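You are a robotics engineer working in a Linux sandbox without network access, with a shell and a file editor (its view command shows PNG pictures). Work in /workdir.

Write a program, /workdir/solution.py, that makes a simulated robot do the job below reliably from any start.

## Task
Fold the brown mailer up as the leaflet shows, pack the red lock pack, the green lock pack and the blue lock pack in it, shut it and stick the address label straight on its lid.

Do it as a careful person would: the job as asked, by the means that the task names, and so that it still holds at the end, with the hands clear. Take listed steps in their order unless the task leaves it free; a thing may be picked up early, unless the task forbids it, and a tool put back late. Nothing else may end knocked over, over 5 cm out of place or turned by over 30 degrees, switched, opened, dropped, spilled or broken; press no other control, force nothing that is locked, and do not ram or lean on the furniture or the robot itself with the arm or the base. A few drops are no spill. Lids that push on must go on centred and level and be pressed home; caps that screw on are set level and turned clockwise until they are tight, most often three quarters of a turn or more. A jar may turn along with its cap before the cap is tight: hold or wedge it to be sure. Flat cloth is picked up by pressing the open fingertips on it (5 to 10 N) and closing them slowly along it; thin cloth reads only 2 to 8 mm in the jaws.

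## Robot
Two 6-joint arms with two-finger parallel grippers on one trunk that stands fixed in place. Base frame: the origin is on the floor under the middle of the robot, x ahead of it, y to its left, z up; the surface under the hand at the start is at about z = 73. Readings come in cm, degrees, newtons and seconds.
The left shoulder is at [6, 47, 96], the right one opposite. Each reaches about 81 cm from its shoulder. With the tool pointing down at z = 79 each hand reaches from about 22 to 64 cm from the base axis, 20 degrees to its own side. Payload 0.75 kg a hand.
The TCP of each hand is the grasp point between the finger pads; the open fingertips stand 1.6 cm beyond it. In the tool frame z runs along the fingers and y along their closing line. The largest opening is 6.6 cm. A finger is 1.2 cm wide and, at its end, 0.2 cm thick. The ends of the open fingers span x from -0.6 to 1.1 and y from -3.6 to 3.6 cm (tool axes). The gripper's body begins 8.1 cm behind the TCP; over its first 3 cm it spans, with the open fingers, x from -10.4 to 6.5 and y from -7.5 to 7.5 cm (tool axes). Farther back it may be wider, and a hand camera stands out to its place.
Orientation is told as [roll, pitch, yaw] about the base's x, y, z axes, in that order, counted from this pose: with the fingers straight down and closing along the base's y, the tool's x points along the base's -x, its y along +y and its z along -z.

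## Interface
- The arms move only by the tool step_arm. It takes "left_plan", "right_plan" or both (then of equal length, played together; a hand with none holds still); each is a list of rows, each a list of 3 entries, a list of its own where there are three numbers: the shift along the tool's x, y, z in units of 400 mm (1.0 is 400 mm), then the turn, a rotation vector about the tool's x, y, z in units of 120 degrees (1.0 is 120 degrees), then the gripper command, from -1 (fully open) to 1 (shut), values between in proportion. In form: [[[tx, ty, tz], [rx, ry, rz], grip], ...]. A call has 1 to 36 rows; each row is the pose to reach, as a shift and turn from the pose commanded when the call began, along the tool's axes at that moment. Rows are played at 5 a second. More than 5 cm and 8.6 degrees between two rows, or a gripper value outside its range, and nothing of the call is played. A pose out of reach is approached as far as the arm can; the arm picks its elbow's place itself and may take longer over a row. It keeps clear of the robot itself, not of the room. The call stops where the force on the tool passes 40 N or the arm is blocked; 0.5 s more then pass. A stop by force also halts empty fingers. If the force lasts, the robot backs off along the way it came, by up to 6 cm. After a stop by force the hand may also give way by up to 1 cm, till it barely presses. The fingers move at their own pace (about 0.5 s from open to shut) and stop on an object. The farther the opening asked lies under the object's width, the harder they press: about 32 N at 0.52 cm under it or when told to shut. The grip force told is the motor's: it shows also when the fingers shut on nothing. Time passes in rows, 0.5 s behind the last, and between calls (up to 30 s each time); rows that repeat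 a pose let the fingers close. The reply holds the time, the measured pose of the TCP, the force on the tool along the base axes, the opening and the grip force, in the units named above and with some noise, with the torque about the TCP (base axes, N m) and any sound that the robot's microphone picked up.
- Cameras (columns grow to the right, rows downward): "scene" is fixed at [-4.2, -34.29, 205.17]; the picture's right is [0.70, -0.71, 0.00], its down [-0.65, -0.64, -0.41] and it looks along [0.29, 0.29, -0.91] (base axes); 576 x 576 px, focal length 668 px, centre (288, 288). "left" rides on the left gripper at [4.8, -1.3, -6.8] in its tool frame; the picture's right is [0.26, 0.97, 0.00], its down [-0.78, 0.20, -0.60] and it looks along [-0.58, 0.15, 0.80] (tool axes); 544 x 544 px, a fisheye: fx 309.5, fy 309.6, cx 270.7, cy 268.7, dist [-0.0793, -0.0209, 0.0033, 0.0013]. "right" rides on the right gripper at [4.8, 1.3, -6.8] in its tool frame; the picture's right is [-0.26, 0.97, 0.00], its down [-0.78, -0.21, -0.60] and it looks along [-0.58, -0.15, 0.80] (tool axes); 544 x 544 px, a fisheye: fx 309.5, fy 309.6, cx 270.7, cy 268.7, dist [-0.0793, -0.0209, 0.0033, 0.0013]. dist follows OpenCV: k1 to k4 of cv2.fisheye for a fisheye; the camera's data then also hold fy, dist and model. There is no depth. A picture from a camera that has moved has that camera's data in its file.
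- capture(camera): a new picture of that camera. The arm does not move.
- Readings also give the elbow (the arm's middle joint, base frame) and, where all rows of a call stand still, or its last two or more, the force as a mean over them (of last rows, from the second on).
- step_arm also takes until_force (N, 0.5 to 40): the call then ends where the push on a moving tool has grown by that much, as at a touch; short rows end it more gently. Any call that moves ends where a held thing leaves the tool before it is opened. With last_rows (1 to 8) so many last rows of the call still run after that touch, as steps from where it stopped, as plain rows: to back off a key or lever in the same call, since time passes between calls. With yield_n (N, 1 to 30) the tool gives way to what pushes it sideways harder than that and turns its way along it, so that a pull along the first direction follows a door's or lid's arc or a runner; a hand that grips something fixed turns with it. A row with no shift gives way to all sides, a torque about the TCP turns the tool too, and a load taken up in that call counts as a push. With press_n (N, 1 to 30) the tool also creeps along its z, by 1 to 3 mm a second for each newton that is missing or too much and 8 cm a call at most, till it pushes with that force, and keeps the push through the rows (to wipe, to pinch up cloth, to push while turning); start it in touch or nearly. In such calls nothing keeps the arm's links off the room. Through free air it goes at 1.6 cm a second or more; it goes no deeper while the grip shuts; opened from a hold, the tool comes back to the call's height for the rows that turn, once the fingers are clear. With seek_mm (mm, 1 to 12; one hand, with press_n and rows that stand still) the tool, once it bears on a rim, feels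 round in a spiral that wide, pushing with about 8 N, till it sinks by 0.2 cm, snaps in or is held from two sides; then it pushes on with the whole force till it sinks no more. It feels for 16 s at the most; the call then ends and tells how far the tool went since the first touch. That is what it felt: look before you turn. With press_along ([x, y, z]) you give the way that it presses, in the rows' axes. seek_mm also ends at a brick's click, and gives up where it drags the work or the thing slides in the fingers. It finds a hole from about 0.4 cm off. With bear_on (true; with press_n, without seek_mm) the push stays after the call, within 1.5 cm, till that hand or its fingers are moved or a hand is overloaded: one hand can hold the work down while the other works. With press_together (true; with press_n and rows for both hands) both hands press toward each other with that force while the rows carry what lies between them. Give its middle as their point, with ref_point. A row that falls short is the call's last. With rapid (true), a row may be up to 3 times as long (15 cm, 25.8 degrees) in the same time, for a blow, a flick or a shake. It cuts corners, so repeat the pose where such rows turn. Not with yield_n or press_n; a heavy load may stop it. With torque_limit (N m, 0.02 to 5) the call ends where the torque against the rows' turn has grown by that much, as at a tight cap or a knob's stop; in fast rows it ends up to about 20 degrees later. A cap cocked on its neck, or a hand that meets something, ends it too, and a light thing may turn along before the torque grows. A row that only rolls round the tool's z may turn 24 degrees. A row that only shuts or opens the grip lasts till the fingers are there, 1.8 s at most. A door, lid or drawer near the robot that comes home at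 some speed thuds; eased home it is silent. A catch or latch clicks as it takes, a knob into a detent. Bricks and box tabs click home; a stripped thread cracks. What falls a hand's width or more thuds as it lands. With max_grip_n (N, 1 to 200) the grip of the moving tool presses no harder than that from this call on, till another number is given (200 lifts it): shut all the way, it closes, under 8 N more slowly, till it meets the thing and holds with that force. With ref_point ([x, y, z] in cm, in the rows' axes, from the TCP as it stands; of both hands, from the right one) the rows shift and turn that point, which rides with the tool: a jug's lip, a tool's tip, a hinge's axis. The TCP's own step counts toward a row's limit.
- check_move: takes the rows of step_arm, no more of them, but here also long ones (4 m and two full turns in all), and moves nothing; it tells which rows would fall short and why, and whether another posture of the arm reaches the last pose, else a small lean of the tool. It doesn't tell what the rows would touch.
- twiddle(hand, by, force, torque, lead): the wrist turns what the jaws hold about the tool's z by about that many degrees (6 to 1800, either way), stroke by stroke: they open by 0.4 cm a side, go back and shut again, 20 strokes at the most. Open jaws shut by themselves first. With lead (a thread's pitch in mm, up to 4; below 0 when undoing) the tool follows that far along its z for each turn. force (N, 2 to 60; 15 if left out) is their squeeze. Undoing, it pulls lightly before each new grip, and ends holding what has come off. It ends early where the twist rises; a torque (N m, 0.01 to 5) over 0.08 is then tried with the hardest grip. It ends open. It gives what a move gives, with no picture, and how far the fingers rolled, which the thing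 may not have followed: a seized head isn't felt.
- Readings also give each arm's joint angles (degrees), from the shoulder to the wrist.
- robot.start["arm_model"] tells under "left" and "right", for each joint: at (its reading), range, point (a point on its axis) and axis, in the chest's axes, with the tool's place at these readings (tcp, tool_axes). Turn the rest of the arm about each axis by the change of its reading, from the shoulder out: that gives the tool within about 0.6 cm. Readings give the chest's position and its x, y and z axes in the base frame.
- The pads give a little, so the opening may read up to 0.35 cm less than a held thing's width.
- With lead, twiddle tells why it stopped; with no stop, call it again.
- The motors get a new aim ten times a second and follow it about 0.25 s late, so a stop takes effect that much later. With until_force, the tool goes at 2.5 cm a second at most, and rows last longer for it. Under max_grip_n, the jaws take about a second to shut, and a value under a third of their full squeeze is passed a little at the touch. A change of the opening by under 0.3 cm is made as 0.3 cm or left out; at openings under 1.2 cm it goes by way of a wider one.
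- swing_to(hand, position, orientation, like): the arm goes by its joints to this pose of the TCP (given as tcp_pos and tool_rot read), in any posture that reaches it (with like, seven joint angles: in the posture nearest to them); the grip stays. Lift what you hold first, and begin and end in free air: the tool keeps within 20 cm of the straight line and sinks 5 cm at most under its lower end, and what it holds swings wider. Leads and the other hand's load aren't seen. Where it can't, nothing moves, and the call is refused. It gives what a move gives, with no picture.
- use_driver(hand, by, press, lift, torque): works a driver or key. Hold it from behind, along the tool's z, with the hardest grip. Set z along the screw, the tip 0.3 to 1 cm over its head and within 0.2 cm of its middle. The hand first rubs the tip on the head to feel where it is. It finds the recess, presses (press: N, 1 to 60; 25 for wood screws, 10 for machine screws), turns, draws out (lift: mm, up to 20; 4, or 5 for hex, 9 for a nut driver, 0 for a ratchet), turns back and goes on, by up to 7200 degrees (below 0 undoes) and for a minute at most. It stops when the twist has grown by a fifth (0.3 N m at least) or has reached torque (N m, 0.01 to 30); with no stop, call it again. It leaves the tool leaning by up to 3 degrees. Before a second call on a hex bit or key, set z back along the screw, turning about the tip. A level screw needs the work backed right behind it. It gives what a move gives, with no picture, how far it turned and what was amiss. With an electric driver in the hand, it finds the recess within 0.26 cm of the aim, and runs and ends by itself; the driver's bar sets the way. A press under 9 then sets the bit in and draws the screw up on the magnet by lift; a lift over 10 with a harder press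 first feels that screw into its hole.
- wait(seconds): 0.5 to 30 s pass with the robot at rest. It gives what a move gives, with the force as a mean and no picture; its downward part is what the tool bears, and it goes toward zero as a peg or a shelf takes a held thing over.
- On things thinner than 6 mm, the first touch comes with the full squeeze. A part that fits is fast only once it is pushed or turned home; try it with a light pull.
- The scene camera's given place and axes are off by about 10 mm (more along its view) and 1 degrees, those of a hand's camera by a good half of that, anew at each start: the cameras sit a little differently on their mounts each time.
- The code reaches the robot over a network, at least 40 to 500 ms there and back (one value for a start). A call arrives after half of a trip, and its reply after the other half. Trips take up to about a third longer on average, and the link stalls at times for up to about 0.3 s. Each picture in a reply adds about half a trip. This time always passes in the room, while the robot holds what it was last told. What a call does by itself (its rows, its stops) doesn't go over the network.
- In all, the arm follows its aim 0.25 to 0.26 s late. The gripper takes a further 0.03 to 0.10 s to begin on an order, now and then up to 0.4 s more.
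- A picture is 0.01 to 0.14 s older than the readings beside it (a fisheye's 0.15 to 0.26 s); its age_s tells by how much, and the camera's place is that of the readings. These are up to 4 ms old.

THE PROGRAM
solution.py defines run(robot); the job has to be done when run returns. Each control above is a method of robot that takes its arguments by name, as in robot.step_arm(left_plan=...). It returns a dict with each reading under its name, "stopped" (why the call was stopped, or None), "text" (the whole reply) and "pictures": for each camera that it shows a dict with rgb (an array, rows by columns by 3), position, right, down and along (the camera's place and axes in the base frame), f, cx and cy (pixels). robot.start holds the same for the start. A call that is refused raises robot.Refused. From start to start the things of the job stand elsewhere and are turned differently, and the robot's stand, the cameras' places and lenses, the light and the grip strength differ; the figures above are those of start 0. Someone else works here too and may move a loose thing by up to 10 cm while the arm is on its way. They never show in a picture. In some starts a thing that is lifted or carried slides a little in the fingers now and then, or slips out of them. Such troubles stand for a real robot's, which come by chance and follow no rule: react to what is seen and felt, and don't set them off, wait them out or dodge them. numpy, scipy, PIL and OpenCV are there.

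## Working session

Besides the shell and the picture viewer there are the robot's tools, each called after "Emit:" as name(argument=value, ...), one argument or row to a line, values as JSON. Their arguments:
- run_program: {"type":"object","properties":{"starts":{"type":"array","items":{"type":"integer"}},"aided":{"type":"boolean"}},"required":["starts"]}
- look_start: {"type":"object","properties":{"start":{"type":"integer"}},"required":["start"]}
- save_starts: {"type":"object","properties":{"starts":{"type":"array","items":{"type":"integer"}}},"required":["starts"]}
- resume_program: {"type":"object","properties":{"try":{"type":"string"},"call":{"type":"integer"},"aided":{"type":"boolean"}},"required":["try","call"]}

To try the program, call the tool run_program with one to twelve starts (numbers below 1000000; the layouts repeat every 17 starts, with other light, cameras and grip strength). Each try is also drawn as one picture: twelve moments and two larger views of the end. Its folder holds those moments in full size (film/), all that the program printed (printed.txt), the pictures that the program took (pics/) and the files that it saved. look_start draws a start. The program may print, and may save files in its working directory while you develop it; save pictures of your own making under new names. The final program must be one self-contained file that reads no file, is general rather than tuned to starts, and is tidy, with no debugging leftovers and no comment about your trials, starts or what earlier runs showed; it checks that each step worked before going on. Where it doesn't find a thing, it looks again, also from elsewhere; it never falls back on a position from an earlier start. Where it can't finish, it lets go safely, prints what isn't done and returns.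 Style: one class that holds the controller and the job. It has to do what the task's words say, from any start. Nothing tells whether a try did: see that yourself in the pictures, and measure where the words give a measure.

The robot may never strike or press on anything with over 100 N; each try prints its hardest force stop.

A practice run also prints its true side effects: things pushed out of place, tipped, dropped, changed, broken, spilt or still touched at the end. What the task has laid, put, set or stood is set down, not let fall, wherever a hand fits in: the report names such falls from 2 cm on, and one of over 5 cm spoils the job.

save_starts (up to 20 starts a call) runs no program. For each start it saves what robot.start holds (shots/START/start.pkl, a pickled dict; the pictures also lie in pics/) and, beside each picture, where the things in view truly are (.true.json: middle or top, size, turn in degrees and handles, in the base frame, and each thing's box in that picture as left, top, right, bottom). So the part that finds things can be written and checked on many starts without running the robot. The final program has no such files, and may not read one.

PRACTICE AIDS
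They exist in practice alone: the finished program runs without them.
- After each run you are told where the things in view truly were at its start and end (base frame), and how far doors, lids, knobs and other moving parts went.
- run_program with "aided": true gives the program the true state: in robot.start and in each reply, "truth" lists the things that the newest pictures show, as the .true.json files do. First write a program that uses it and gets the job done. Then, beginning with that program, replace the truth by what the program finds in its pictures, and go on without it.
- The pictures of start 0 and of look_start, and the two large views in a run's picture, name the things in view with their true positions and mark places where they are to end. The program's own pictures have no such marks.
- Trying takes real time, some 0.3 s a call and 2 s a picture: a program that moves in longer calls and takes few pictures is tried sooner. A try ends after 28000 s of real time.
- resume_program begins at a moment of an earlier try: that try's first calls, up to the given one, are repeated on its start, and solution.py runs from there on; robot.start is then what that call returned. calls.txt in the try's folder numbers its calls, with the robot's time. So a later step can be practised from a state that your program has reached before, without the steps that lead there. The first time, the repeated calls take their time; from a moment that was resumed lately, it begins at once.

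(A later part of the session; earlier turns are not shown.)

```bash
cd /workdir && cat src/40_packs.py; cat lib/replay.py; cat tmp/r3.py tmp/r4.py; cat lib/ed.py; cat final.py mk.sh; ls exp | tail -30
```

```text
    # ------------------------------------------------------------------ handling the packs

    def pack_grasp(self, pack, yaw, pitch, height=0.0, width=OPEN):
        return self.tip('left', [0, 0, 0.85 + height], [0, pitch, yaw], width, place=pack)

    def choose_grasp(self, pack, goals):
        """The grasp (yaw, pitch) and the first of the goals that the left hand reaches with it."""
        def cost(place, yaw, pitch):
            pose = self.pack_grasp(place, yaw, pitch)[0]
            x, y, z = carry(pose, np.concatenate(self.hand_blocks(OPEN))).T
            leaflet = np.minimum(x - 60 - 0.3 * (z - TABLE), min(27, place[1, 3]) - y).max()
            along, across, ahead = carry(inverse(lid), np.stack([x, y, z], 1)).T
            behind = np.min([along - 12, 30 - along, 14 - np.abs(across), 0.5 - ahead], 0).max()
            return self.strain('left', pose) + 0.3 * max(0, leaflet) + 0.3 * max(0, behind)

        lid = self.panel_poses(self.box, self.fold)[NAMES.index('lid')]
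        grasps = [(yaw, pitch) for pitch in (0, 12, -12, 25, -25, 35, -35) for yaw in (0, 180)]
        costs = {grasp: cost(pack, *grasp) + abs(grasp[1]) / 200 for grasp in grasps}
        options = []
        for goal in goals:
            for grasp in sorted(grasps, key=costs.get)[:6]:
                options.append((costs[grasp] + cost(goal, *grasp), grasp, goal))
                if options[-1][0] < 0.3:
                    return options[-1][1:]
        return min(options, key=lambda option: option[0])[1:]

    def in_box(self, place):
        """Whether a place is between the walls of the folded box."""
        return self.fold['right outer'] > 80 and (np.abs((inverse(self.box) @ place)[:2, 3]) < [5.9, 9.3]).all()

    def rake(self, colour, way, hand, flat=True):
        """Slide a pack under the shut fingertips of a hand that is turned like this. One that is not flat is felt for."""
        def at(point, force=(0, 0, 0)):
            return frame(hand[:3, :3], point - hand[:3, :3] @ [0.25, 0, 1.6]), 0.0, np.array(force, float)

        top = self.packs[colour][:3, 3] + PACK[2] * UP
        self.go(left=[at(top + z * UP) for z in (9, 1 if flat else 6)])
        if not flat:
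            self.move(left=at(top - 0.5 * UP), pace=0.5, touching=True, until_force=8)
            top[2] = carry(self.tool('left'), [0.25, 0, 1.6])[2]
        say('   rake',colour,top,way,flat)
        self.move(left=[at(top), at(top, -8 * UP), at(top + way, 3 * unit(way) - 8 * UP)], pace=1.0, touching=True)
        self.unhold('left', (TABLE + 11 - top[2]) * UP)
        self.packs[colour] = frame(None, way) @ self.packs[colour]

    def draw_out(self, colour):
        """Slide a pack that the jaws cannot get at toward the middle of the arm's reach."""
        top = self.packs[colour][:3, 3] + (PACK[2] - TABLE) * UP
        hands = [self.tip('left', top, [0, ahead, spin], place=FLOOR)[0] for spin in (0, 90) for ahead in (-15, 15, -25, 25, -35, 35)]
        self.rake(colour, 6.5 * np.array([np.sign(42 - top[0]), 0, 0]), min(hands, key=lambda hand: round(self.strain('left', hand), 1)))
        self.find_packs([colour])

    def set_right(self, colour, grasp, goal):
        """Rake a fallen pack flat: toward its goal if it is in the box, else away from the nearest other one."""
        pack = self.packs[colour]
        nearest = min((place for name, place in self.packs.items() if name != colour), key=lambda place: apart(place, pack)[0])
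        way = (goal - pack if self.in_box(pack) else pack - nearest)[:3, 3] * [1, 1, 0]
        self.rake(colour, 3.5 * unit(way), self.pack_grasp(pack, *grasp)[0], flat=False)

    def pick(self, colour, goals):
        """Take up a pack so that it can be set on one of the goals; gives the grasp and that goal."""
        for _ in range(12):
            before = self.packs[colour]
            grasp, goal = self.choose_grasp(before, goals)
            if not self.in_box(before) and self.strain('left', self.pack_grasp(before, *grasp)[0]) > 0.6:
                self.draw_out(colour)
                continue
            self.move(left=self.pack_grasp(before, *grasp, 8), pace=4.0, rest=2)
            view = self.picture('left')
            sight = self.see_pack(view, colour)
            pack = sight[0] if sight else self.glimpse(view, colour)
            say('   pick',colour,sight and round(sight[1]),None if pack is None else (pack[:3,3],round(heading(pack))),grasp)
            if pack is None:
                self.find_packs([colour])
                continue
            pack = self.packs[colour] = pack if pack[:3, 0] @ before[:3, 0] > 0 else pack @ frame(turn([0, 0, 180]))
            if np.max(np.divide(apart(pack, before), [1.9, 15])) > 1:
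                continue
            if not sight:
                self.set_right(colour, grasp, goal)
                continue
            width = 5.7 if self.in_box(pack) else OPEN
            self.go(left=self.pack_grasp(pack, *grasp, 2.2, width))
            self.move(left=self.pack_grasp(pack, *grasp, 0, width), pace=1.5)
            self.grip('left', 3.5)
            if self.holds_pack() and self.move(left=self.pack_grasp(pack, *grasp, 3, 3.5), touching=True):
                return grasp, goal
            self.grip('left', width)
            self.rise('left', 7)
        raise Failed(f'the {colour} pack could not be picked up')

    def holds_pack(self):
        return abs(self.now['left_width'] - PACK[1]) < 0.6

    def set_down(self, colour, grasp, goal, way, width=OPEN):
        """Carry the held pack by way of some places, lower it on its goal and let go; whether it was held till then."""
        def go_to(place, height, within):
            for _ in range(2):
                if not self.holds_pack() or self.go(left=self.pack_grasp(place, *grasp, height, 3.5), within=within, resume=0):
                    return

        for place in way:
            go_to(place, 0, 1.5)
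        go_to(goal, 2.6, 0.25)
        if self.holds_pack():
            self.move(left=self.pack_grasp(goal, *grasp, -0.1, 3.5), pace=1.0, touching=True, resume=0)
        done = self.holds_pack()
        last = self.tool('left') @ inverse(self.pack_grasp(frame(), *grasp)[0])
        self.packs[colour] = goal if done else on_table(*last[:2, 3], heading(last))
        self.grip('left', width)
        self.rise('left', 7 if done else max(1, TABLE + 11 - last[2, 3]))
        return done

    def find_packs(self, colours=COLOURS):
        """Look over the table with the left hand till these packs have been seen."""
        missing = list(colours)
        for point, angles in (([38, 20, 20], [0, 10, 0]), ([50, 18, 18], [0, 15, 0]), ([30, 24, 16], [0, 0, 0]),
                              ([44, 24, 20], [10, -3, 70]), ([36, 4, 24], [10, 10, 0])):
            self.move(left=self.tip('left', point, angles, OPEN, place=FLOOR), pace=4.0, rest=2)
            seen = self.see_packs([self.picture('left')], missing)
            missing = [colour for colour in missing if colour not in seen]
            if not missing:
                return
        raise Failed(f'the {missing[0]} pack was not found')

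    def clearance(self, place, zones, colour):
        """The gap between a pack at this place and the zones, and the room that it and its grasp have to spare beside the other packs."""
        rim = carry(place, [[x, y, 0] for x in np.linspace(-3.6, 3.6, 7) for y in np.linspace(-2.4, 2.4, 5)])
        fingers = carry(place, [[x, y, 0] for x in (-1.2, 1.2) for y in (-4.0, 4.0)])
        others = [carry(pack, corners(PACK)) for name, pack in self.packs.items() if name != colour]
        return (min(outside(zone, rim).min() for zone in zones),
                min(min(outside(other, rim).min() - 1.5, outside(other, fingers).min() - 0.4) for other in others))

    def parking_spots(self, colour, zones, ahead=np.arange(55.8, 24, -2.0)):
        """Places for a pack outside the zones: this far ahead, from the table's left edge on, or else on another pack."""
        places = (on_table(x, y, 0) for x in ahead for y in np.arange(self.leftmost, 0, -0.5))
        spots = list(islice((place for place in places if min(self.clearance(place, zones, colour)) > 0.1), 4))
        piles = [frame(None, PACK[2] * UP) @ pack for name, pack in self.packs.items()
                 if name != colour and self.clearance(pack, zones, name)[0] > -0.5 and self.covered(name) in (None, colour)]
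        piles.sort(key=lambda pile: 10 * pile[2, 3] - pile[1, 3] + 5 * max(0, pile[0, 3] - 58))
        return [spot @ frame(turn([0, 0, yaw])) for spot in spots or piles[:1] for yaw in (0, 180)]

    def covered(self, colour):
        """The pack that lies on this one, if any."""
        gaps = {name: pack[:3, 3] - self.packs[colour][:3, 3] for name, pack in self.packs.items()}
        return next((name for name, gap in gaps.items() if gap[2] > 1 and np.hypot(*gap[:2]) < 5), None)

    def put_aside(self, colour, spots):
        """Carry a pack, well above the others, to one of these places."""
        for _ in range(3 if spots else 0):
            grasp, goal = self.pick(colour, spots)
            height = max(pack[2, 3] for pack in self.packs.values()) + PACK[2] + 3.5
            way = [frame(None, (height - place[2, 3]) * UP) @ place for place in (self.packs[colour], goal)]
            if self.set_down(colour, grasp, goal, way):
                return
        raise Failed(f'the {colour} pack could not be put aside')

    def make_room(self, zones, later=()):
        """Carry the packs out of these zones, to places that the later zones spare too.

        Packs that lie badly on the far side, where they all go, are lined up first, and no pile is left higher than need be.
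        """
        def crowds(colour, areas):
            return self.clearance(self.packs[colour], areas, colour)[0] < -0.5

        def free_ground(colour):
            return [spot[1, 3] for spot in self.parking_spots(colour, all_zones) if spot[2, 3] < TABLE + 1]

        def blocks(colour):
            x, y, _ = carry(self.packs[colour], corners(PACK)).min(0)
            return 42 < x < 58.5 and (crowds(colour, all_zones) or y + 3.6 < max(free_ground(colour), default=y))

        all_zones = [*zones, *later]
        for _ in range(8):
            urgent = [colour for colour in COLOURS
                      if crowds(colour, zones) or self.packs[colour][2, 3] > TABLE + 3 and free_ground(colour)]
            if not urgent:
                return
            colours = [colour for colour in COLOURS[::-1] if (colour in urgent or blocks(colour)) and not self.covered(colour)]
            spots = {colour: self.parking_spots(colour, all_zones) for colour in colours or urgent}
            colour = max(spots, key=lambda name: (len(spots[name]) > 0, max(44, self.packs[name][0, 3])))
            self.put_aside(colour, spots[colour] or self.parking_spots(colour, zones))
        raise Failed('the packs could not be put aside')

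    def work_zones(self):
        """What the blank and the hands sweep while it is folded."""
        return [np.array([[x, y] for x in xs for y in (-40, self.line + reach)])
                for xs, reach in (((10, 51.5), 24.5), ((22, 50.5), 33), ((10, 58), 9))]

    def pack_in(self, colour, point):
        """Carry a pack round the open lid and set it on this point in the box; one that falls is taken up again."""
        def beside(x, height):
            return self.box @ frame(turn([-15, 0, 0]), [x, 22, height]) @ frame(spot[:3, :3])

        def over(place, height):
            return frame(None, (TABLE + height - place[2, 3]) * UP) @ place

        for _ in range(5):
            box = self.box
            past = np.clip((inverse(box) @ self.packs[colour])[0, 3] - 6, 0, 19)
            self.move(left=[self.tip('left', [x, 23, 11], [15, -10, 0], OPEN) for x in (0, past)], pace=4.0)
            cover = self.covered(colour)
            if cover:
                self.put_aside(cover, self.parking_spots(cover, [carry(box, corners([90, 33, 0]))], (30, 48, 39)))
            grasp, goal = self.pick(colour, [box @ frame(turn([0, 0, yaw]), point) for yaw in (0, 180)])
            spot = inverse(box) @ goal
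            self.look()
            self.box = box if self.near(box, 0.8, 2.5) else self.box
            goal = self.box @ spot
            way = [beside(past, 7), beside(0, 7), beside(0, 8.5), over(goal, 8.5)]
            start = [over(self.packs[colour], 8.5)] if self.in_box(self.packs[colour]) else way[:-1]
            if not self.set_down(colour, grasp, goal, start + way[-1:], 5.6):
                continue
            self.play([{'left': (self.sent['left'], OPEN)}] * 2)
            sight = self.see_pack(self.picture('left'), colour, point[2])
            say('  in', None if sight is None else ((inverse(self.box) @ sight[0])[:3, 3], heading(inverse(self.box) @ sight[0])))
            self.move(left=[self.pack_grasp(place, *grasp, 1) for place in way[:1:-1]], pace=4.0)
            if sight and (np.abs(carry(inverse(self.box) @ sight[0], corners(PACK))[:, :2] - [1, 0]) < [5.4, 6.8]).all():
                self.packs[colour] = sight[0]
                return
        raise Failed(f'the {colour} pack could not be put in the box')
"""Offline: a calibrated job object for a try of the finished program, and its pictures as views."""
import sys,glob,json,pickle,os,copy,numpy as np
from PIL import Image
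from scipy.spatial.transform import Rotation
sys.path.insert(0,'/workdir/lib')
import builtins; builtins.say=print; builtins.lab=lambda *a:None
import job as J
np.set_printoptions(precision=2,suppress=True,linewidth=200)
class R: pass
class Replay(J.MailerJob):
    def __init__(s,name):
        n,k=name.split('_'); s.dir=f'/workdir/runs/{int(n):03d}_start{k}'
        r=R(); r.start=pickle.load(open(f'/workdir/shots/{k}/start.pkl','rb')); super().__init__(r); s.now=dict(s.now)
        s.ids=sorted({int(os.path.basename(f)[:3]) for f in glob.glob(s.dir+'/pics/*.png')})[1:]
        c=f'/workdir/tmp/cal_{name}.pkl'
        if os.path.exists(c): s.__dict__.update(pickle.load(open(c,'rb')))
        else:
            V=[v for i in range(0,10,2) for v in s.views(s.ids[i:i+2])]; print('adjust',s.adjust(V))
            pickle.dump({k:getattr(s,k) for k in('offset','mount_error','grey','box')},open(c,'wb'))
    def shot(s,i):
        f=glob.glob(f'{s.dir}/pics/{i:03d}_*.png')[0]; d=json.load(open(f[:-3]+'json')); d['rgb']=np.array(Image.open(f).convert('RGB')); return f[:-4].split('_')[-1],d
    def put(s,hand,pose,width=6.6):
        off=s.offset[hand]; s.offset[hand]=0*off; q=s.solve(hand,pose); s.offset[hand]=off
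        a=np.zeros(7); a[J.JOINTS]=q
        s.now.update({hand+'_joint angles':a,hand+'_tcp_pos':pose[:3,3],hand+'_width':width,hand+'_tool_rot':Rotation.from_matrix(pose[:3,:3]@J.DOWN).as_euler('xyz',degrees=True)})
    def views(s,ids):
        S=[s.shot(i) for i in ids]
        for h,d in S: s.put(h,s.camera_pose(d)@J.inverse(s.mount[h]))
        return [s.develop(h,d) for h,d in S]
    def park(s,*h): raise J.Failed('would park')
    def draw(s,views,f='/workdir/tmp/a.png',size=544):
        import cv2
        ims=[]
        for v in views:
            im=v['rgb'].copy(); p=s.contour(v,s.panel_poses(s.box,s.fold))[2]
            for x,y in p: cv2.circle(im,(int(x),int(y)),1,(0,255,0),-1)
            ims.append(im)
        return np.hstack(ims)
    def tell(s,*names): return (s.box[:2,3].round(1),round(J.heading(s.box),1),{n:round(s.fold[n]) for n in names})
import sys; sys.path.insert(0,'/workdir/lib')
from replay import *
import cv2
from scipy.optimize import least_squares
from job import *
ims=[]
for name,lab,C in (('101_105',(27.4,-43.7,-74),[(339,237),(334,291),(205,297),(181,251)]),('101_104',(46.4,-33.5,-112),[(322,191),(326,258),(218,301),(192,243)])):
    j=Replay(name)
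    k=-5 if name=='101_105' else -6
    j.fold.update({'front':90,'back':90,'lid':91,'tuck':89,'left wing':95,'right wing':100,**{f'{s} {p}':a for s in J.SIDE for p,a in zip(('outer', 'top', 'inner', 'front ear', 'back ear'),(90,81,98,87,87))}})
    j.box=J.on_table(39.5,1,0)
    V=j.views(j.ids[k:k+2]); j.look({},V)
    j.label=frame(turn([0,0,lab[2]+90]),[lab[0],lab[1],80.5])
    v=j.views([j.ids[k+2]])[0]; L=j.fit_label(v,j.label,[0,0,4,1,1,0.3]); print('label',L[:3,3],heading(L)); j.label=L
    ts=j.choose_scoop(); print('scoop',ts,[round(j.strain('right',w[0],w[1],1.0),1) for way in j.scoop(*ts) for w in way]); j.scoop(*ts)
    for ang,h in ((37,7),(37,2),(37,0),(22,0),(7,0)):
        p=j.label_over(j.label_place(),ang,h)[0]; print(ang,h,round(j.strain('right',p,0,1.0),2),j.solve('right',p))
    pose=j.label_over(j.label_place(),37,2)[0]; j.put('right',j.forward('right',j.solve('right',pose)-j.offset['right']),0)
    v=j.views([j.ids[k+3]])[0]
    meant = j.tool('right') @ inverse(j.swing) @ frame([[0, -1, 0], [0, 0, -1], [1, 0, 0]], [0.25, 0, 1.6])
    meant = meant @ frame(turn([0, 7, 0])) @ frame(None, [2.9, 0, 0])
    seen=j.fit_label(v,meant,[1, 2, 6, 0.9, 0.7, 0.1]); g=inverse(meant)@seen; print('held',g[:3,3],turn_of(g[:3,:3]))
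    E=LABEL/2*[[1,1,0],[1,-1,0],[-1,-1,0],[-1,1,0]]
    f=lambda x:(j.project(v,carry(meant@frame(turn(x[:3]),x[3:]),E))-C).ravel()
    r=least_squares(f,np.zeros(6)); print('corners',r.x,r.fun)
    im=v['rgb'].copy()
    for P,c in((meant,(255,0,0)),(seen,(0,255,0))):
        cv2.polylines(im,[j.project(v,carry(P,E)).astype(np.int32)],True,c,1)
    for B in j.hand_blocks(0,False):
        for x,y in j.project(v,carry(j.tool('right'),B)): cv2.circle(im,(int(x),int(y)),1,(0,255,255),-1)
    ims.append(cv2.resize(im[150:420,60:400],None,fx=2.3,fy=2.3))
Image.fromarray(np.hstack(ims)).save('tmp/a.png')
import sys; sys.path.insert(0,'/workdir/lib')
from replay import *
j=Replay('101_100'); ims=[]
j.fold.update({'front':90,'back':90,'lid':-10,'tuck':60,'left wing':100,'right wing':100,**{f'{s} {p}':a for s in J.SIDE for p,a in zip(('outer', 'top', 'inner', 'front ear', 'back ear'),(90,81,98,87,87))}})
j.box=J.on_table(32,1,0)
tr=j.track
def track(*a,**k):
    r=tr(*a,**k); e=r[3]; print('     free good',e['good'][e['free']].mean().round(2),e['free'].sum(),'all',e['good'].mean().round(2),r[0][:2,3],round(J.heading(r[0])),round(r[1]['lid']),'cover',round(j.cover(a[0],r[0],r[1])), 'brown',[int((v['card']*(1-v['hidden'])).sum()) for v in a[0]]); return r
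j.track=track
for i,pre,loose in ((464,{},{'lid': 30, 'tuck': 45, 'left wing': 40, 'right wing': 40}),(470,{'lid':22},{'lid':45,'tuck':25}),(476,{'lid':50},{'lid':45,'tuck':25}),(492,{'lid':91,'tuck':89},{'lid':55}),(498,{'lid':91},{})):
    j.fold.update(pre)
    if i==498: j.box=J.on_table(39.5,1,0)
    V=j.views([i,i+1]); j.look(loose,V); print(i,j.tell('lid','tuck','left wing','right wing'))
    if i>470: ims.append(j.draw(V))
Image.fromarray(np.vstack(ims)).resize((870,1305)).save('tmp/a.png')
def sub(f,a,b):
    f='/workdir/src/'+f.split('/')[-1]; s=open(f).read(); assert s.count(a)==1,(f,s.count(a),a); open(f,'w').write(s.replace(a,b))
def fn(f,name,new):
    """replace a whole method"""
    import re
    f='/workdir/src/'+f.split('/')[-1]; s=open(f).read()
    m=re.search(r'(    @staticmethod\n)?    def '+name+r'\(.*?(?=\n    def |\n    @|\n    # ---|\Z)',s,re.S); assert m,name
    open(f,'w').write(s[:m.start()]+(new.strip('\n')+'\n' if new else '')+s[m.end()+(0 if new else 1):])
"""Build the finished program from src/ without the practice lines."""
import glob,re,sys
out=[]
for line in ''.join(open(f).read() for f in sorted(glob.glob('/workdir/src/[0-8]*.py'))).split('\n'):
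    if re.match(r'\s*(say\(|self\.peek\(|self\.where\(|lab\()',line): continue
    out.append(line)
text='\n'.join(out).rstrip('\n')+'\n\n\ndef run(robot):\n    MailerJob(robot).run()\n'
assert not re.search(r'\b(say|peek|where|lab)\(',text.replace('np.where(','')), re.findall(r'.*\b(?:say|peek|lab)\(.*',text)
compile(text,'solution.py','exec')
open(sys.argv[1] if len(sys.argv)>1 else '/workdir/solution.py','w').write(text)
#!/bin/bash
# mk.sh exp.py : build a practice solution from src/ and an experiment script
cd /workdir; cat src/[0-8]*.py > lib/job.py
if [ -n "$1" ]; then { cat lib/job.py; echo; echo "import sys; sys.path.insert(0,'/workdir/lib')"; echo "from dev import launch, say, short"; cat exp/common.py "$1"; echo "UNTIL=$(( $(date +%s) + ${2:-50}*60 ))"; echo "def run(robot): launch(MailerJob,globals(),robot,script)"; } > solution.py; python3 -m py_compile solution.py; fi
e28.py
e29.py
e3.py
e30.py
e31.py
e32.py
e33.py
e34.py
e35.py
e36.py
e37.py
e38.py
e39.py
e4.py
e40.py
e41.py
e42.py
e43.py
e44.py
e45.py
e46.py
e47.py
e48.py
e5.py
e6.py
e7.py
e8.py
e9.py
force.py
side.py
```

```bash
cd /workdir && cat lib/dev.py exp/common.py exp/all.py; cat exp/e48.py; ls runs | tail -40; nproc
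```

```text
"""Practice harness: logging, truth, resuming."""
import pickle, glob, copy, builtins, time, traceback, numpy as np
from scipy.spatial.transform import Rotation
np.set_printoptions(precision=2,suppress=True,linewidth=200)
def say(*a):
    with open('out.txt','a') as f: builtins.print(*a,file=f)
SKIP=('at','watch','wanted','truth','trace','robot','now','panel_map','rim_panel','rim_point','rim_along','rings','log','marks')
SHORT={'front wall':'front','back wall':'back','tuck flap':'tuck','lid wing':'wing','outer wall':'outer','wall top':'top','inner wall':'inner'}
def short(n):
    n=n.replace('brown mailer ','')
    for k,v in SHORT.items(): n=n.replace(k,v)
    return n
class Proxy:
    def __init__(s,r): s.r=r; s.start=r.start; s.Refused=r.Refused; s.calls=0; s.last=None; s.job=None
    def __getattr__(s,k):
        f=getattr(s.r,k)
        def g(**kw):
            if time.time()>s.until: raise TimeoutError('real time is up')
            o=f(**kw); s.calls+=1; s.last=o
            if 'clock' in o: s.reading=o
            for t in o.get('truth') or []: s.job.truth[short(t['name'])]=t
            if k!='capture':
                extra=[l[:170] for l in o['text'].split('\n') if l.strip() and not l.startswith(('clock','left_','right_','chest','left joints','right joints','stops so'))]
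                if extra and k!='check_move': say(f'   !{s.calls} [{o.get("clock")}]',*extra)
            return o
        return g
def harness(Job,G):
    class Dev(Job):
        def __init__(s,robot):
            p=Proxy(robot); p.job=s; s.truth={}; s.log=[]; s.trace=[]; s.marks=[]; s.stage=None; s.verbose=False; s.wanted=[]; s.watch=None
            if robot.start.get('clock',0)>0:
                s.robot=p; s.now=robot.start; s.prepare_blank(); key=s.key(); best=None
                for f in sorted(glob.glob('/workdir/runs/*/marks.pkl')):
                    for k,calls,st in pickle.load(open(f,'rb')):
                        d=np.abs(k-key).max()
                        if best is None or d<=best[0]+1e-9: best=(d,calls,st,f)
                s.swing=np.eye(4); s.clicks=0; s.force={h:np.zeros(3) for h in G['SIDE']}; s.bend={h:np.zeros(6) for h in G['SIDE']}; s.__dict__.update(best[2]); p.calls=best[1]; say('resumed',round(best[0],2),best[3][14:-10],s.stage)
            else: super().__init__(p)
            for t in robot.start.get('truth') or []: s.truth[short(t['name'])]=t
        def play(s,rows,*a,**kw):
            if s.verbose:
                cmd={}
                for h in rows[0]:
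                    q=s.joints(h); cmd[h]=[]
                    for r in rows: q=s.solve(h,r[h][0],q); cmd[h].append(q)
            ok=super().play(rows,*a,**kw)
            s.check(rows)
            if s.watch: s.watch()
            if s.verbose: s.trace.append(dict(ok=ok,cmd=cmd,q={h:s.joints(h) for h in cmd},aim=dict(s.aim),sag=dict(s.sag),slack=dict(s.slack),F={h:s.now[h+'_contact_force']+s.now[h+'_torque'] for h in cmd}))
            return ok
        def lead(s,hand,pose,force):
            c=super().lead(hand,pose,force); s.wanted.append((hand,pose,G['apart'](s.aimed(hand),pose))); return c
        def check(s,rows):
            worst={}; n=len(rows[0])
            for i,(h,p,(d,a)) in enumerate(s.wanted):
                if h not in rows[0]: continue
                w=rows[min(i//n,len(rows)-1)][h][1]; B=s.hand_blocks(w); P=G['carry'](p,np.concatenate(B)); body=P[np.concatenate(B)[:,2]<0]
                for k,v in (('reach',d+a/5-0.15),('table',73.5-body[:,2].min()),('platform',np.minimum(19.5-P[:,0],85.2-P[:,2]).max()),('leaflet',np.minimum(P[:,0]-60.5-0.3*(P[:,2]-73),20-P[:,1]).max())):
                    if v>0: worst[h[0]+' '+k]=round(float(max(v,worst.get(h[0]+' '+k,0))),1)
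            if worst: say(f'   ?{s.robot.calls}',worst)
            s.wanted=[]
        def key(s): return np.r_[s.now['clock'],s.now['left_tcp_pos'],s.now['right_tcp_pos'],s.now['left_tool_rot'],s.now['right_tool_rot']]
        def mark(s,name):
            if 'clock' not in (s.robot.last or {'clock':0}): s.now=s.robot.wait(seconds=0.5)
            s.stage=name; say(f'== {name} @{s.robot.calls} t={s.now["clock"]} {time.strftime("%H:%M")}')
            s.marks.append((s.key(),s.robot.calls,copy.deepcopy({k:v for k,v in s.__dict__.items() if k not in SKIP})))
            pickle.dump(s.marks,open('marks.pkl','wb'))
        def picture(s,hand,tag=''):
            o=s.robot.capture(camera=hand); shot=o['pictures'][hand]
            s.log.append(dict(known={k:v['now'] for k,v in s.truth.items() if 'now' in v},cam=hand,tag=tag or s.stage,pic=shot,truth=o.get('truth'),now={k:v for k,v in s.now.items() if k not in('pictures','truth','arm_model','text')},
                state=copy.deepcopy({k:v for k,v in s.__dict__.items() if k not in SKIP})))
            return s.develop(hand,shot) if hand!='scene' else None
        def peek(s,*cams,tag=''):
            fresh={}
            for c in cams:
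                s.picture(c,tag); fresh.update({short(t['name']):t for t in s.log[-1]['truth'] or []})
            b=s.truth.get('brown mailer') or dict(centre=[],yaw=-90,tilt='')
            say(f'  pic{len(s.log)-1} {tag}:',', '.join(f"{k.replace('right ','R').replace('left ','L')} {t['now']:.0f}" for k,t in fresh.items() if 'now' in t and (abs(t['now'])>0.5)),'| box',*b['centre'],b['yaw']+90,'tilt',b['tilt'])
        def look(s,loose=None,views=None):
            n=len(s.log)-len(views or []); super().look(loose,views); b=s.truth.get('brown mailer'); T={}
            for x in s.log[n:]: T.update({short(t['name']):t.get('now') for t in x['truth'] or []})
            err=np.r_[s.box[:2,3]-b['centre'][:2],G['heading'](s.box)-b['yaw']-90].round(1) if b and 'brown mailer' in T else ''
            say(f'  look{len(s.log)-1}',s.box[:2,3].round(1),round(G['heading'](s.box),1),'err',err,*[f"{k.replace('right ','R').replace('left ','L')} {s.fold[k]:.0f}/{T.get(k) if T.get(k) is None else round(T[k])}" for k in loose or {}])
        def true_box(s):
            b=s.truth['brown mailer']; s.box=G['on_table'](*b['centre'][:2],b['yaw']+90)
        def where(s,h,finger=0,tag=''):
            d=s.tool(h)[:3,3]-s.aimed(h)[:3,3]
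            say(f'  {tag} {h[0]} tip',s.tip_at(h,finger).round(2),'miss',d.round(2),'F',np.round(s.now[h+'_contact_force']),'w',s.now[h+'_width'])
        def finish(s):
            pickle.dump(s.log,open('log.pkl','wb')); pickle.dump(s.trace,open('trace.pkl','wb')); say(f'end @{s.robot.calls} t={s.now["clock"]}')
    return Dev
def launch(Job,G,robot,script):
    j=harness(Job,G)(robot); j.robot.until=G['UNTIL']
    try: script(j)
    except Exception: say(traceback.format_exc()[-1500:])
    finally: j.finish()
def offline(Job,e):
    """A job object in the state of a logged picture."""
    j=Job.__new__(Job); j.prepare_blank(); j.__dict__.update(copy.deepcopy(e['state'])); j.now=e['now']; return j
def true_line(j):
    l=j.truth['address label']; lab=on_table(*l['centre'][:2],l['yaw']+90)
    return max(-9,carry(lab,corners([12,12,7])+[3.9,0,0])[:,1].max()+24)
def lab(j):
    j.peek('right','left'); l=j.truth['address label']; b=j.truth.get('lid') or {}
    say('   label',l['centre'],l['yaw'],l['tilt'],l['foot_top_z'],j.now['right_width'],'lid',b.get('centre'),b.get('now'))
def script(j):
    steps=[f for v in j.steps().values() for f in v]; names=[f.__name__ for f in steps]
    try:
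        for f in steps[names.index(j.stage)+1 if j.stage in names else 0:]:
            f(); j.mark(f.__name__)
            if f.__name__==STOP: break
    except Failed as e:
        say('FailedError',e); j.peek('scene','left','right'); j.withdraw()
    j.peek('scene','left','right')
STOP=None
def script(j):
    j.calibrate(); j.find_label(); say(j.label[:3,3],heading(j.label)); lab(j); j.line=0; j.park(); j.mark('found')
    j.box=on_table(39.5,0,0)
    for k in range(2):
        j.peel_label(); lab(j); g=j.held_label()
        if g is not None: break
        j.find_label()
    j.mark('held')
098_start47
098_start49
098_start53
098_start56
099_start35
099_start40
099_start41
099_start44
099_start45
099_start47
099_start49
099_start55
099_start59
099_start63
099_start65
099_start67
100_start68
100_start69
100_start70
100_start71
100_start72
100_start73
100_start74
100_start75
100_start76
100_start77
100_start78
100_start84
101_start100
101_start101
101_start102
101_start103
101_start104
101_start105
101_start106
101_start107
101_start108
101_start109
101_start110
101_start111
2
```

```bash
cd /workdir && ./mk.sh && time python3 tmp/r4.py; grep -n -i "wait" runs/101_start107/calls.txt | cut -c1-400; tail -75 runs/101_start100/calls.txt | cut -c1-160 | head -40
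```

```text
     free good 0.92 323 all 0.81 [32.01 -0.8 ] 3 -10 cover 36403 brown [26230, 26943]
   edges 495 609
464 (array([32. , -0.8]), np.float64(2.7), {'lid': -10, 'tuck': 63, 'left wing': 89, 'right wing': 105})
     free good 0.92 304 all 0.76 [33.35 -0.74] 3 22 cover 33850 brown [25621, 22603]
   edges 474 620
470 (array([33.4, -0.7]), np.float64(3.0), {'lid': 22, 'tuck': 63, 'left wing': 89, 'right wing': 105})
     free good 0.15 197 all 0.3 [29.05 -0.98] 3 92 cover 5343 brown [15381, 13400]
   poor look 0.14720812182741116
     free good 0.97 156 all 0.76 [24.8  -1.25] 4 28 cover 20459 brown [15381, 13400]
   edges 316 416
476 (array([24.8, -1.3]), np.float64(3.8), {'lid': 28, 'tuck': 63, 'left wing': 89, 'right wing': 105})
     free good 0.67 196 all 0.7 [31.53 -0.51] 9 97 cover 19477 brown [17925, 22149]
   edges 261 371
492 (array([31.5, -0.5]), np.float64(8.6), {'lid': 97, 'tuck': 89, 'left wing': 89, 'right wing': 105})
     free good 0.17 199 all 0.29 [34.94 -0.07] 10 91 cover 6800 brown [18313, 14633]
   poor look 0.1658291457286432
     free good 0.78 190 all 0.78 [31.52 -0.7 ] 10 86 cover 17567 brown [18313, 14633]
   edges 335 429
498 (array([31.5, -0.7]), np.float64(9.8), {'lid': 86, 'tuck': 89, 'left wing': 89, 'right wing': 105})
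139:139 287.8 s wait
170:170 356.4 s wait
395 994.1 s step_arm
396 997.1 s step_arm
397 998.8 s step_arm
398 1000.2 s step_arm
399 1003.2 s step_arm
400 1005.1 s step_arm
401 1007.9 s step_arm
402 1011.2 s step_arm
403 1014.2 s step_arm
404 1015.8 s step_arm
405 1017.3 s step_arm
406 1032.1 s wait
407 1036.9 s step_arm
408 1040.0 s step_arm
409 1040.4 s capture
410 1040.9 s capture
411 1046.7 s step_arm
412 1051.2 s step_arm
413 1054.0 s step_arm
414 1057.5 s step_arm
415 1057.9 s capture
416 1058.4 s capture
417 1064.2 s step_arm
418 1070.1 s step_arm
419 1072.1 s step_arm
420 1076.2 s step_arm
421 1076.5 s capture
422 1077.1 s capture
423 1082.8 s step_arm
424 1084.5 s step_arm
425 1085.5 s step_arm
426 1086.6 s step_arm
427 1087.8 s step_arm
428 1088.8 s step_arm
429 1090.2 s step_arm
430 1096.2 s step_arm
431 1098.4 s step_arm
432 1099.8 s step_arm
433 1103.5 s step_arm
434 1105.5 s step_arm
real	0m4.794s
user	0m4.809s
sys	0m0.110s
```

```bash
cd /workdir && for d in runs/09[6-9]_* runs/100_*; do [ -f $d/out.txt ] && grep -q "== crease_lid" $d/out.txt && echo "$d: $(awk '/== crease_lid/{f=1} /== shut/{f=0} f' $d/out.txt | grep -E "^  look" | sed -E 's/  look[0-9]+ //; s/err \[[^]]*\]//' | tr '\n' '|' | cut -c1-260) <- $(awk '/== pack/{f=1} /== crease_lid/{f=0} f' $d/out.txt | grep -E "^  look" | tail -1 | sed -E 's/  look[0-9]+ //; s/err \[[^]]*\]//' | cut -c1-50)"; done
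```

```text
runs/097_start42: [32.   1.5] -1.6  lid 51/50 tuck 52/55|[31.4  1. ] 0.2  lid 84/91| <- [32.1  1.4] -1.7  lid -10/None tuck 62/62 Lwing 95
runs/097_start48: [32.  2.] -0.5  lid 50/49 tuck 54/52|[31.3  1.6] 1.4  lid 83/91| <- [32.2  1.8] 0.1  lid -10/-10 tuck 59/59 Lwing 92/9
runs/098_start49: [36.7 -2.5] -2.3  lid 12/11 tuck 54/54|[27.5 -8.1] 27.4  lid 11/12|[27.5 -8.2] 27.3  lid 11/12 tuck 53/53|[27.8 -8.5] 24.7  lid 83/83|[27.8 -8.5] 24.7  lid 84/83 tuck 65/66|[28.2 -8.7] 25.6  lid 55/53|[28.2 -8.7] 25.6  lid 55/53 tuck 64/67|[36.  -4.2] 25.1  li <- [31.9 -2.2] -4.3  lid -9/-10 tuck 65/64 Lwing 85/8
runs/099_start40: [32.5  1.9] 0.4  lid 31/31 tuck 62/63|[32.1  1.8] 0.7  lid 49/49 tuck 56/54|[31.4  1.2] 2.9  lid 82/91| <- [32.3  1.9] 0.2  lid -9/-9 tuck 63/63 Lwing 86/90 
runs/099_start41: [33.   1.2] 0.3  lid 29/29 tuck 62/63|[32.7  1.2] 0.5  lid 51/50 tuck 56/54|[32.3  1. ] 3.5  lid 83/91| <- [32.4  1.2] 0.3  lid -10/None tuck 62/62 Lwing 87/
runs/099_start45: [32.9  1.9] 0.2  lid 27/27 tuck 65/62|[32.7  2.1] 0.0  lid 52/50 tuck 54/54|[32.3  1.9] 2.5  lid 85/91| <- [32.6  1.8] 0.4  lid -10/-11 tuck 62/62 Lwing 89/9
runs/099_start47: [33.2  1.4] -0.8  lid 28/28 tuck 63/62|[32.9  1.4] -1.0  lid 50/49 tuck 56/55|[32.4  1.4] 0.9  lid 85/91| <- [32.8  1.5] -0.9  lid -10/None tuck 61/61 Lwing 83
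runs/099_start49: [32.2 -0.7] 0.2  lid 30/30 tuck 61/64|[32.  -0.7] 0.3  lid 50/49 tuck 40/55|[31.3 -0.8] 2.9  lid 84/91| <- [32.1 -0.6] 0.3  lid -10/-11 tuck 57/55 Lwing 87/8
runs/099_start55: [31.   1.3] 2.1  lid 28/28 tuck 59/61|[30.9  1.2] 2.3  lid 49/49 tuck 61/60|[30.1  0.7] 4.4  lid 83/91| <- [30.9  1.2] 2.2  lid -10/None tuck 60/60 Lwing 90/
runs/099_start59: [32.5  1.4] -0.7  lid 4/4 tuck 59/59|[32.1  1.5] -1.1  lid 4/4 tuck 59/59|[32.1  1.4] -1.2  lid 5/4 tuck 59/59|[32.   1.4] -1.1  lid 5/4 tuck 59/59|[31.9  1.4] -1.0  lid 5/4 tuck 59/59|[31.7  1.5] -0.4  lid 5/4 tuck 59/59|[31.6  1.5] -0.4  lid 5/4 tuck 59/59|[ <- [32.7  1.5] -0.5  lid -9/None tuck 58/59 Lwing 81/
runs/099_start63: [31.7  1.4] -1.8  lid 33/33 tuck 55/60|[31.4  1.4] -1.7  lid 50/49 tuck 58/56|[30.8  1.1] -0.1  lid 82/91| <- [31.6  1.3] -1.7  lid -10/None tuck 62/60 Lwing 93
runs/099_start65: [32.4  1.9] 0.8  lid 31/31 tuck 60/62|[32.2  1.9] 0.8  lid 50/49 tuck 60/58|[31.4  1.5] 3.5  lid 83/91| <- [32.4  2. ] 0.7  lid -10/-11 tuck 61/62 Lwing 89/9
runs/100_start68: [32.7  1.7] -0.7  lid 28/28 tuck 63/62|[32.5  1.7] -0.5  lid 50/49 tuck 58/58|[31.7  1. ] 1.2  lid 84/91| <- [32.1  1.6] -0.3  lid -9/None tuck 63/62 Lwing 86/
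runs/100_start69: [32.1  1.9] 0.8  lid 5/4 tuck 62/61|[32.  2.] 0.8  lid 5/4 tuck 61/61|[32.1  1.9] 0.8  lid 5/4 tuck 62/61|[32.1  2. ] 0.8  lid 5/4 tuck 61/61|[32.   1.9] 0.8  lid 5/4 tuck 61/61|[32.   1.9] 0.8  lid 5/4 tuck 61/61|[32.  2.] 0.7  lid 5/4 tuck 61/61|[32.  2.] 0. <- [32.1  1.9] 1.0  lid -10/-11 tuck 60/60 Lwing 81/8
runs/100_start70: [31.9  1.5] -0.9  lid 5/4 tuck 61/60|[31.9  1.5] -1.0  lid 5/4 tuck 60/60|[31.9  1.4] -1.0  lid 5/4 tuck 60/60|[31.8  1.4] -1.0  lid 5/4 tuck 60/60|[31.8  1.4] -1.0  lid 5/4 tuck 61/60|[31.7  1.4] -1.0  lid 5/4 tuck 60/60|[31.7  1.3] -1.0  lid 5/4 tuck 60/60|[ <- [32.   1.6] -0.8  lid -10/-11 tuck 60/60 Lwing 81/
runs/100_start73: [33.3  1.9] 0.2  lid 30/29 tuck 62/62|[32.9  1.9] 0.1  lid 50/50 tuck 64/62|[32.4  1.6] 1.9  lid 84/91| <- [32.9  1.9] 0.3  lid -9/-10 tuck 62/62 Lwing 83/85
runs/100_start75: [33.1  1.5] 1.2  lid 27/26 tuck 63/62|[32.9  1.3] 1.2  lid 50/50 tuck 55/54|[32.4  1. ] 3.7  lid 83/91| <- [32.6  1.5] 1.0  lid -9/-10 tuck 61/62 Lwing 80/82
runs/100_start77: [32.4  3. ] 0.1  lid 4/3 tuck 63/63|[32.4  3.1] 0.1  lid 4/3 tuck 63/63|[32.4  3. ] 0.2  lid 4/3 tuck 63/63|[32.4  3. ] 0.1  lid 4/3 tuck 63/63|[32.3  3. ] 0.1  lid 4/3 tuck 64/63|[32.3  3. ] 0.1  lid 4/3 tuck 63/63|[32.3  3. ] 0.1  lid 4/3 tuck 63/63|[32.3  3 <- [32.5  3.1] 0.3  lid -9/-10 tuck 62/62 Lwing 81/81
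runs/100_start84: [32.8  3.1] -0.1  lid 25/25 tuck 64/63|[32.6  3. ] -0.2  lid 49/49 tuck 58/58|[31.9  2.6] 1.2  lid 82/91| <- [32.3  3. ] -0.1  lid -13/-13 tuck 63/62 Lwing 94/
```

```bash
cd /workdir && python3 tmp/r3.py; ls runs/101_start105/pics | tail -24 | grep png; tail -42 runs/101_start105/calls.txt | tr '\n' ';'; cat runs/101_start105/printed.txt
```

```text
   edges 231 258
label [ 27.75 -43.72  80.71] 16.634418415100825
scoop (76, -12) [np.float64(0.0), np.float64(0.0), np.float64(0.0), np.float64(0.0), np.float64(0.0), np.float64(0.0), np.float64(0.0)]
37 7 0.0 [ 71.49  28.76  97.6  -80.67  48.73  31.12]
37 2 0.0 [ 71.49  34.78  98.59 -86.87  47.97  40.44]
37 0 0.0 [ 71.49  37.41  98.54 -89.21  47.88  43.93]
22 0 0.0 [ 72.69  39.38  99.09 -90.57  48.69  47.3 ]
7 0 0.0 [ 73.3   41.9   99.   -92.21  49.15  50.51]
held [ 1.43 -2.75  0.07] [ -0.2  -24.73  -2.6 ]
corners [  5.79 -28.3   -0.45   0.03   0.07   1.66] [ 0.9   0.6  -1.77 -0.67  2.22  1.11 -1.35 -1.04]
   edges 229 257
label [ 46.11 -33.61  80.76] -21.432656478898476
scoop (56, 0) [np.float64(0.0), np.float64(0.0), np.float64(0.0), np.float64(0.0), np.float64(0.0), np.float64(0.0), np.float64(0.0)]
37 7 0.0 [ 73.31  34.14  87.29 -70.53  61.26  21.64]
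37 2 0.0 [ 73.31  39.63  88.37 -74.1   59.27  28.84]
37 0 0.0 [ 73.31  42.05  88.35 -75.5   58.64  31.55]
22 0 0.0 [ 74.42  43.81  88.97 -76.29  58.87  34.49]
7 0 0.0 [ 74.99  46.13  88.92 -77.28  58.75  37.18]
held [0.4  0.16 0.01] [-0.12 -0.86 -0.67]
corners [-5.23 -5.35 -1.    0.49 -0.16 -0.25] [ 0.12  1.42  0.04 -1.4   0.46  0.94 -0.6  -0.95]
452_right.png
457_left.png
458_right.png
463_left.png
464_right.png
479_left.png
480_right.png
485_left.png
486_right.png
489_right.png
499_left.png
512_left.png
420 967.8 s step_arm;421 969.6 s step_arm;422 971.3 s step_arm;423 972.7 s step_arm;424 976.1 s step_arm;425 978.0 s step_arm;426 981.7 s step_arm;427 981.8 s capture;428 982.0 s capture;429 984.9 s step_arm;430 988.2 s step_arm;431 989.8 s step_arm;432 991.7 s step_arm;433 991.8 s capture;434 992.0 s capture;435 995.9 s step_arm;436 996.7 s step_arm;437 996.8 s capture;438 998.3 s step_arm;439 999.9 s step_arm;440 1003.4 s step_arm;441 1006.4 s step_arm;442 1010.9 s step_arm;443 1011.7 s step_arm;444 1012.6 s step_arm;445 1014.8 s step_arm;446 1014.9 s capture;447 1016.2 s step_arm;448 1017.0 s step_arm;449 1017.9 s step_arm;450 1020.5 s step_arm;451 1025.4 s step_arm;452 1028.2 s step_arm;453 1030.3 s step_arm;454 1034.7 s step_arm;455 1036.2 s step_arm;456 1040.0 s step_arm;457 1044.3 s step_arm;458 1046.5 s step_arm;459 1046.7 s capture;460 1048.7 s step_arm;461 1050.6 s step_arm;Stopped, as the label is not seen on the lid. Not done: labelling it.
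```

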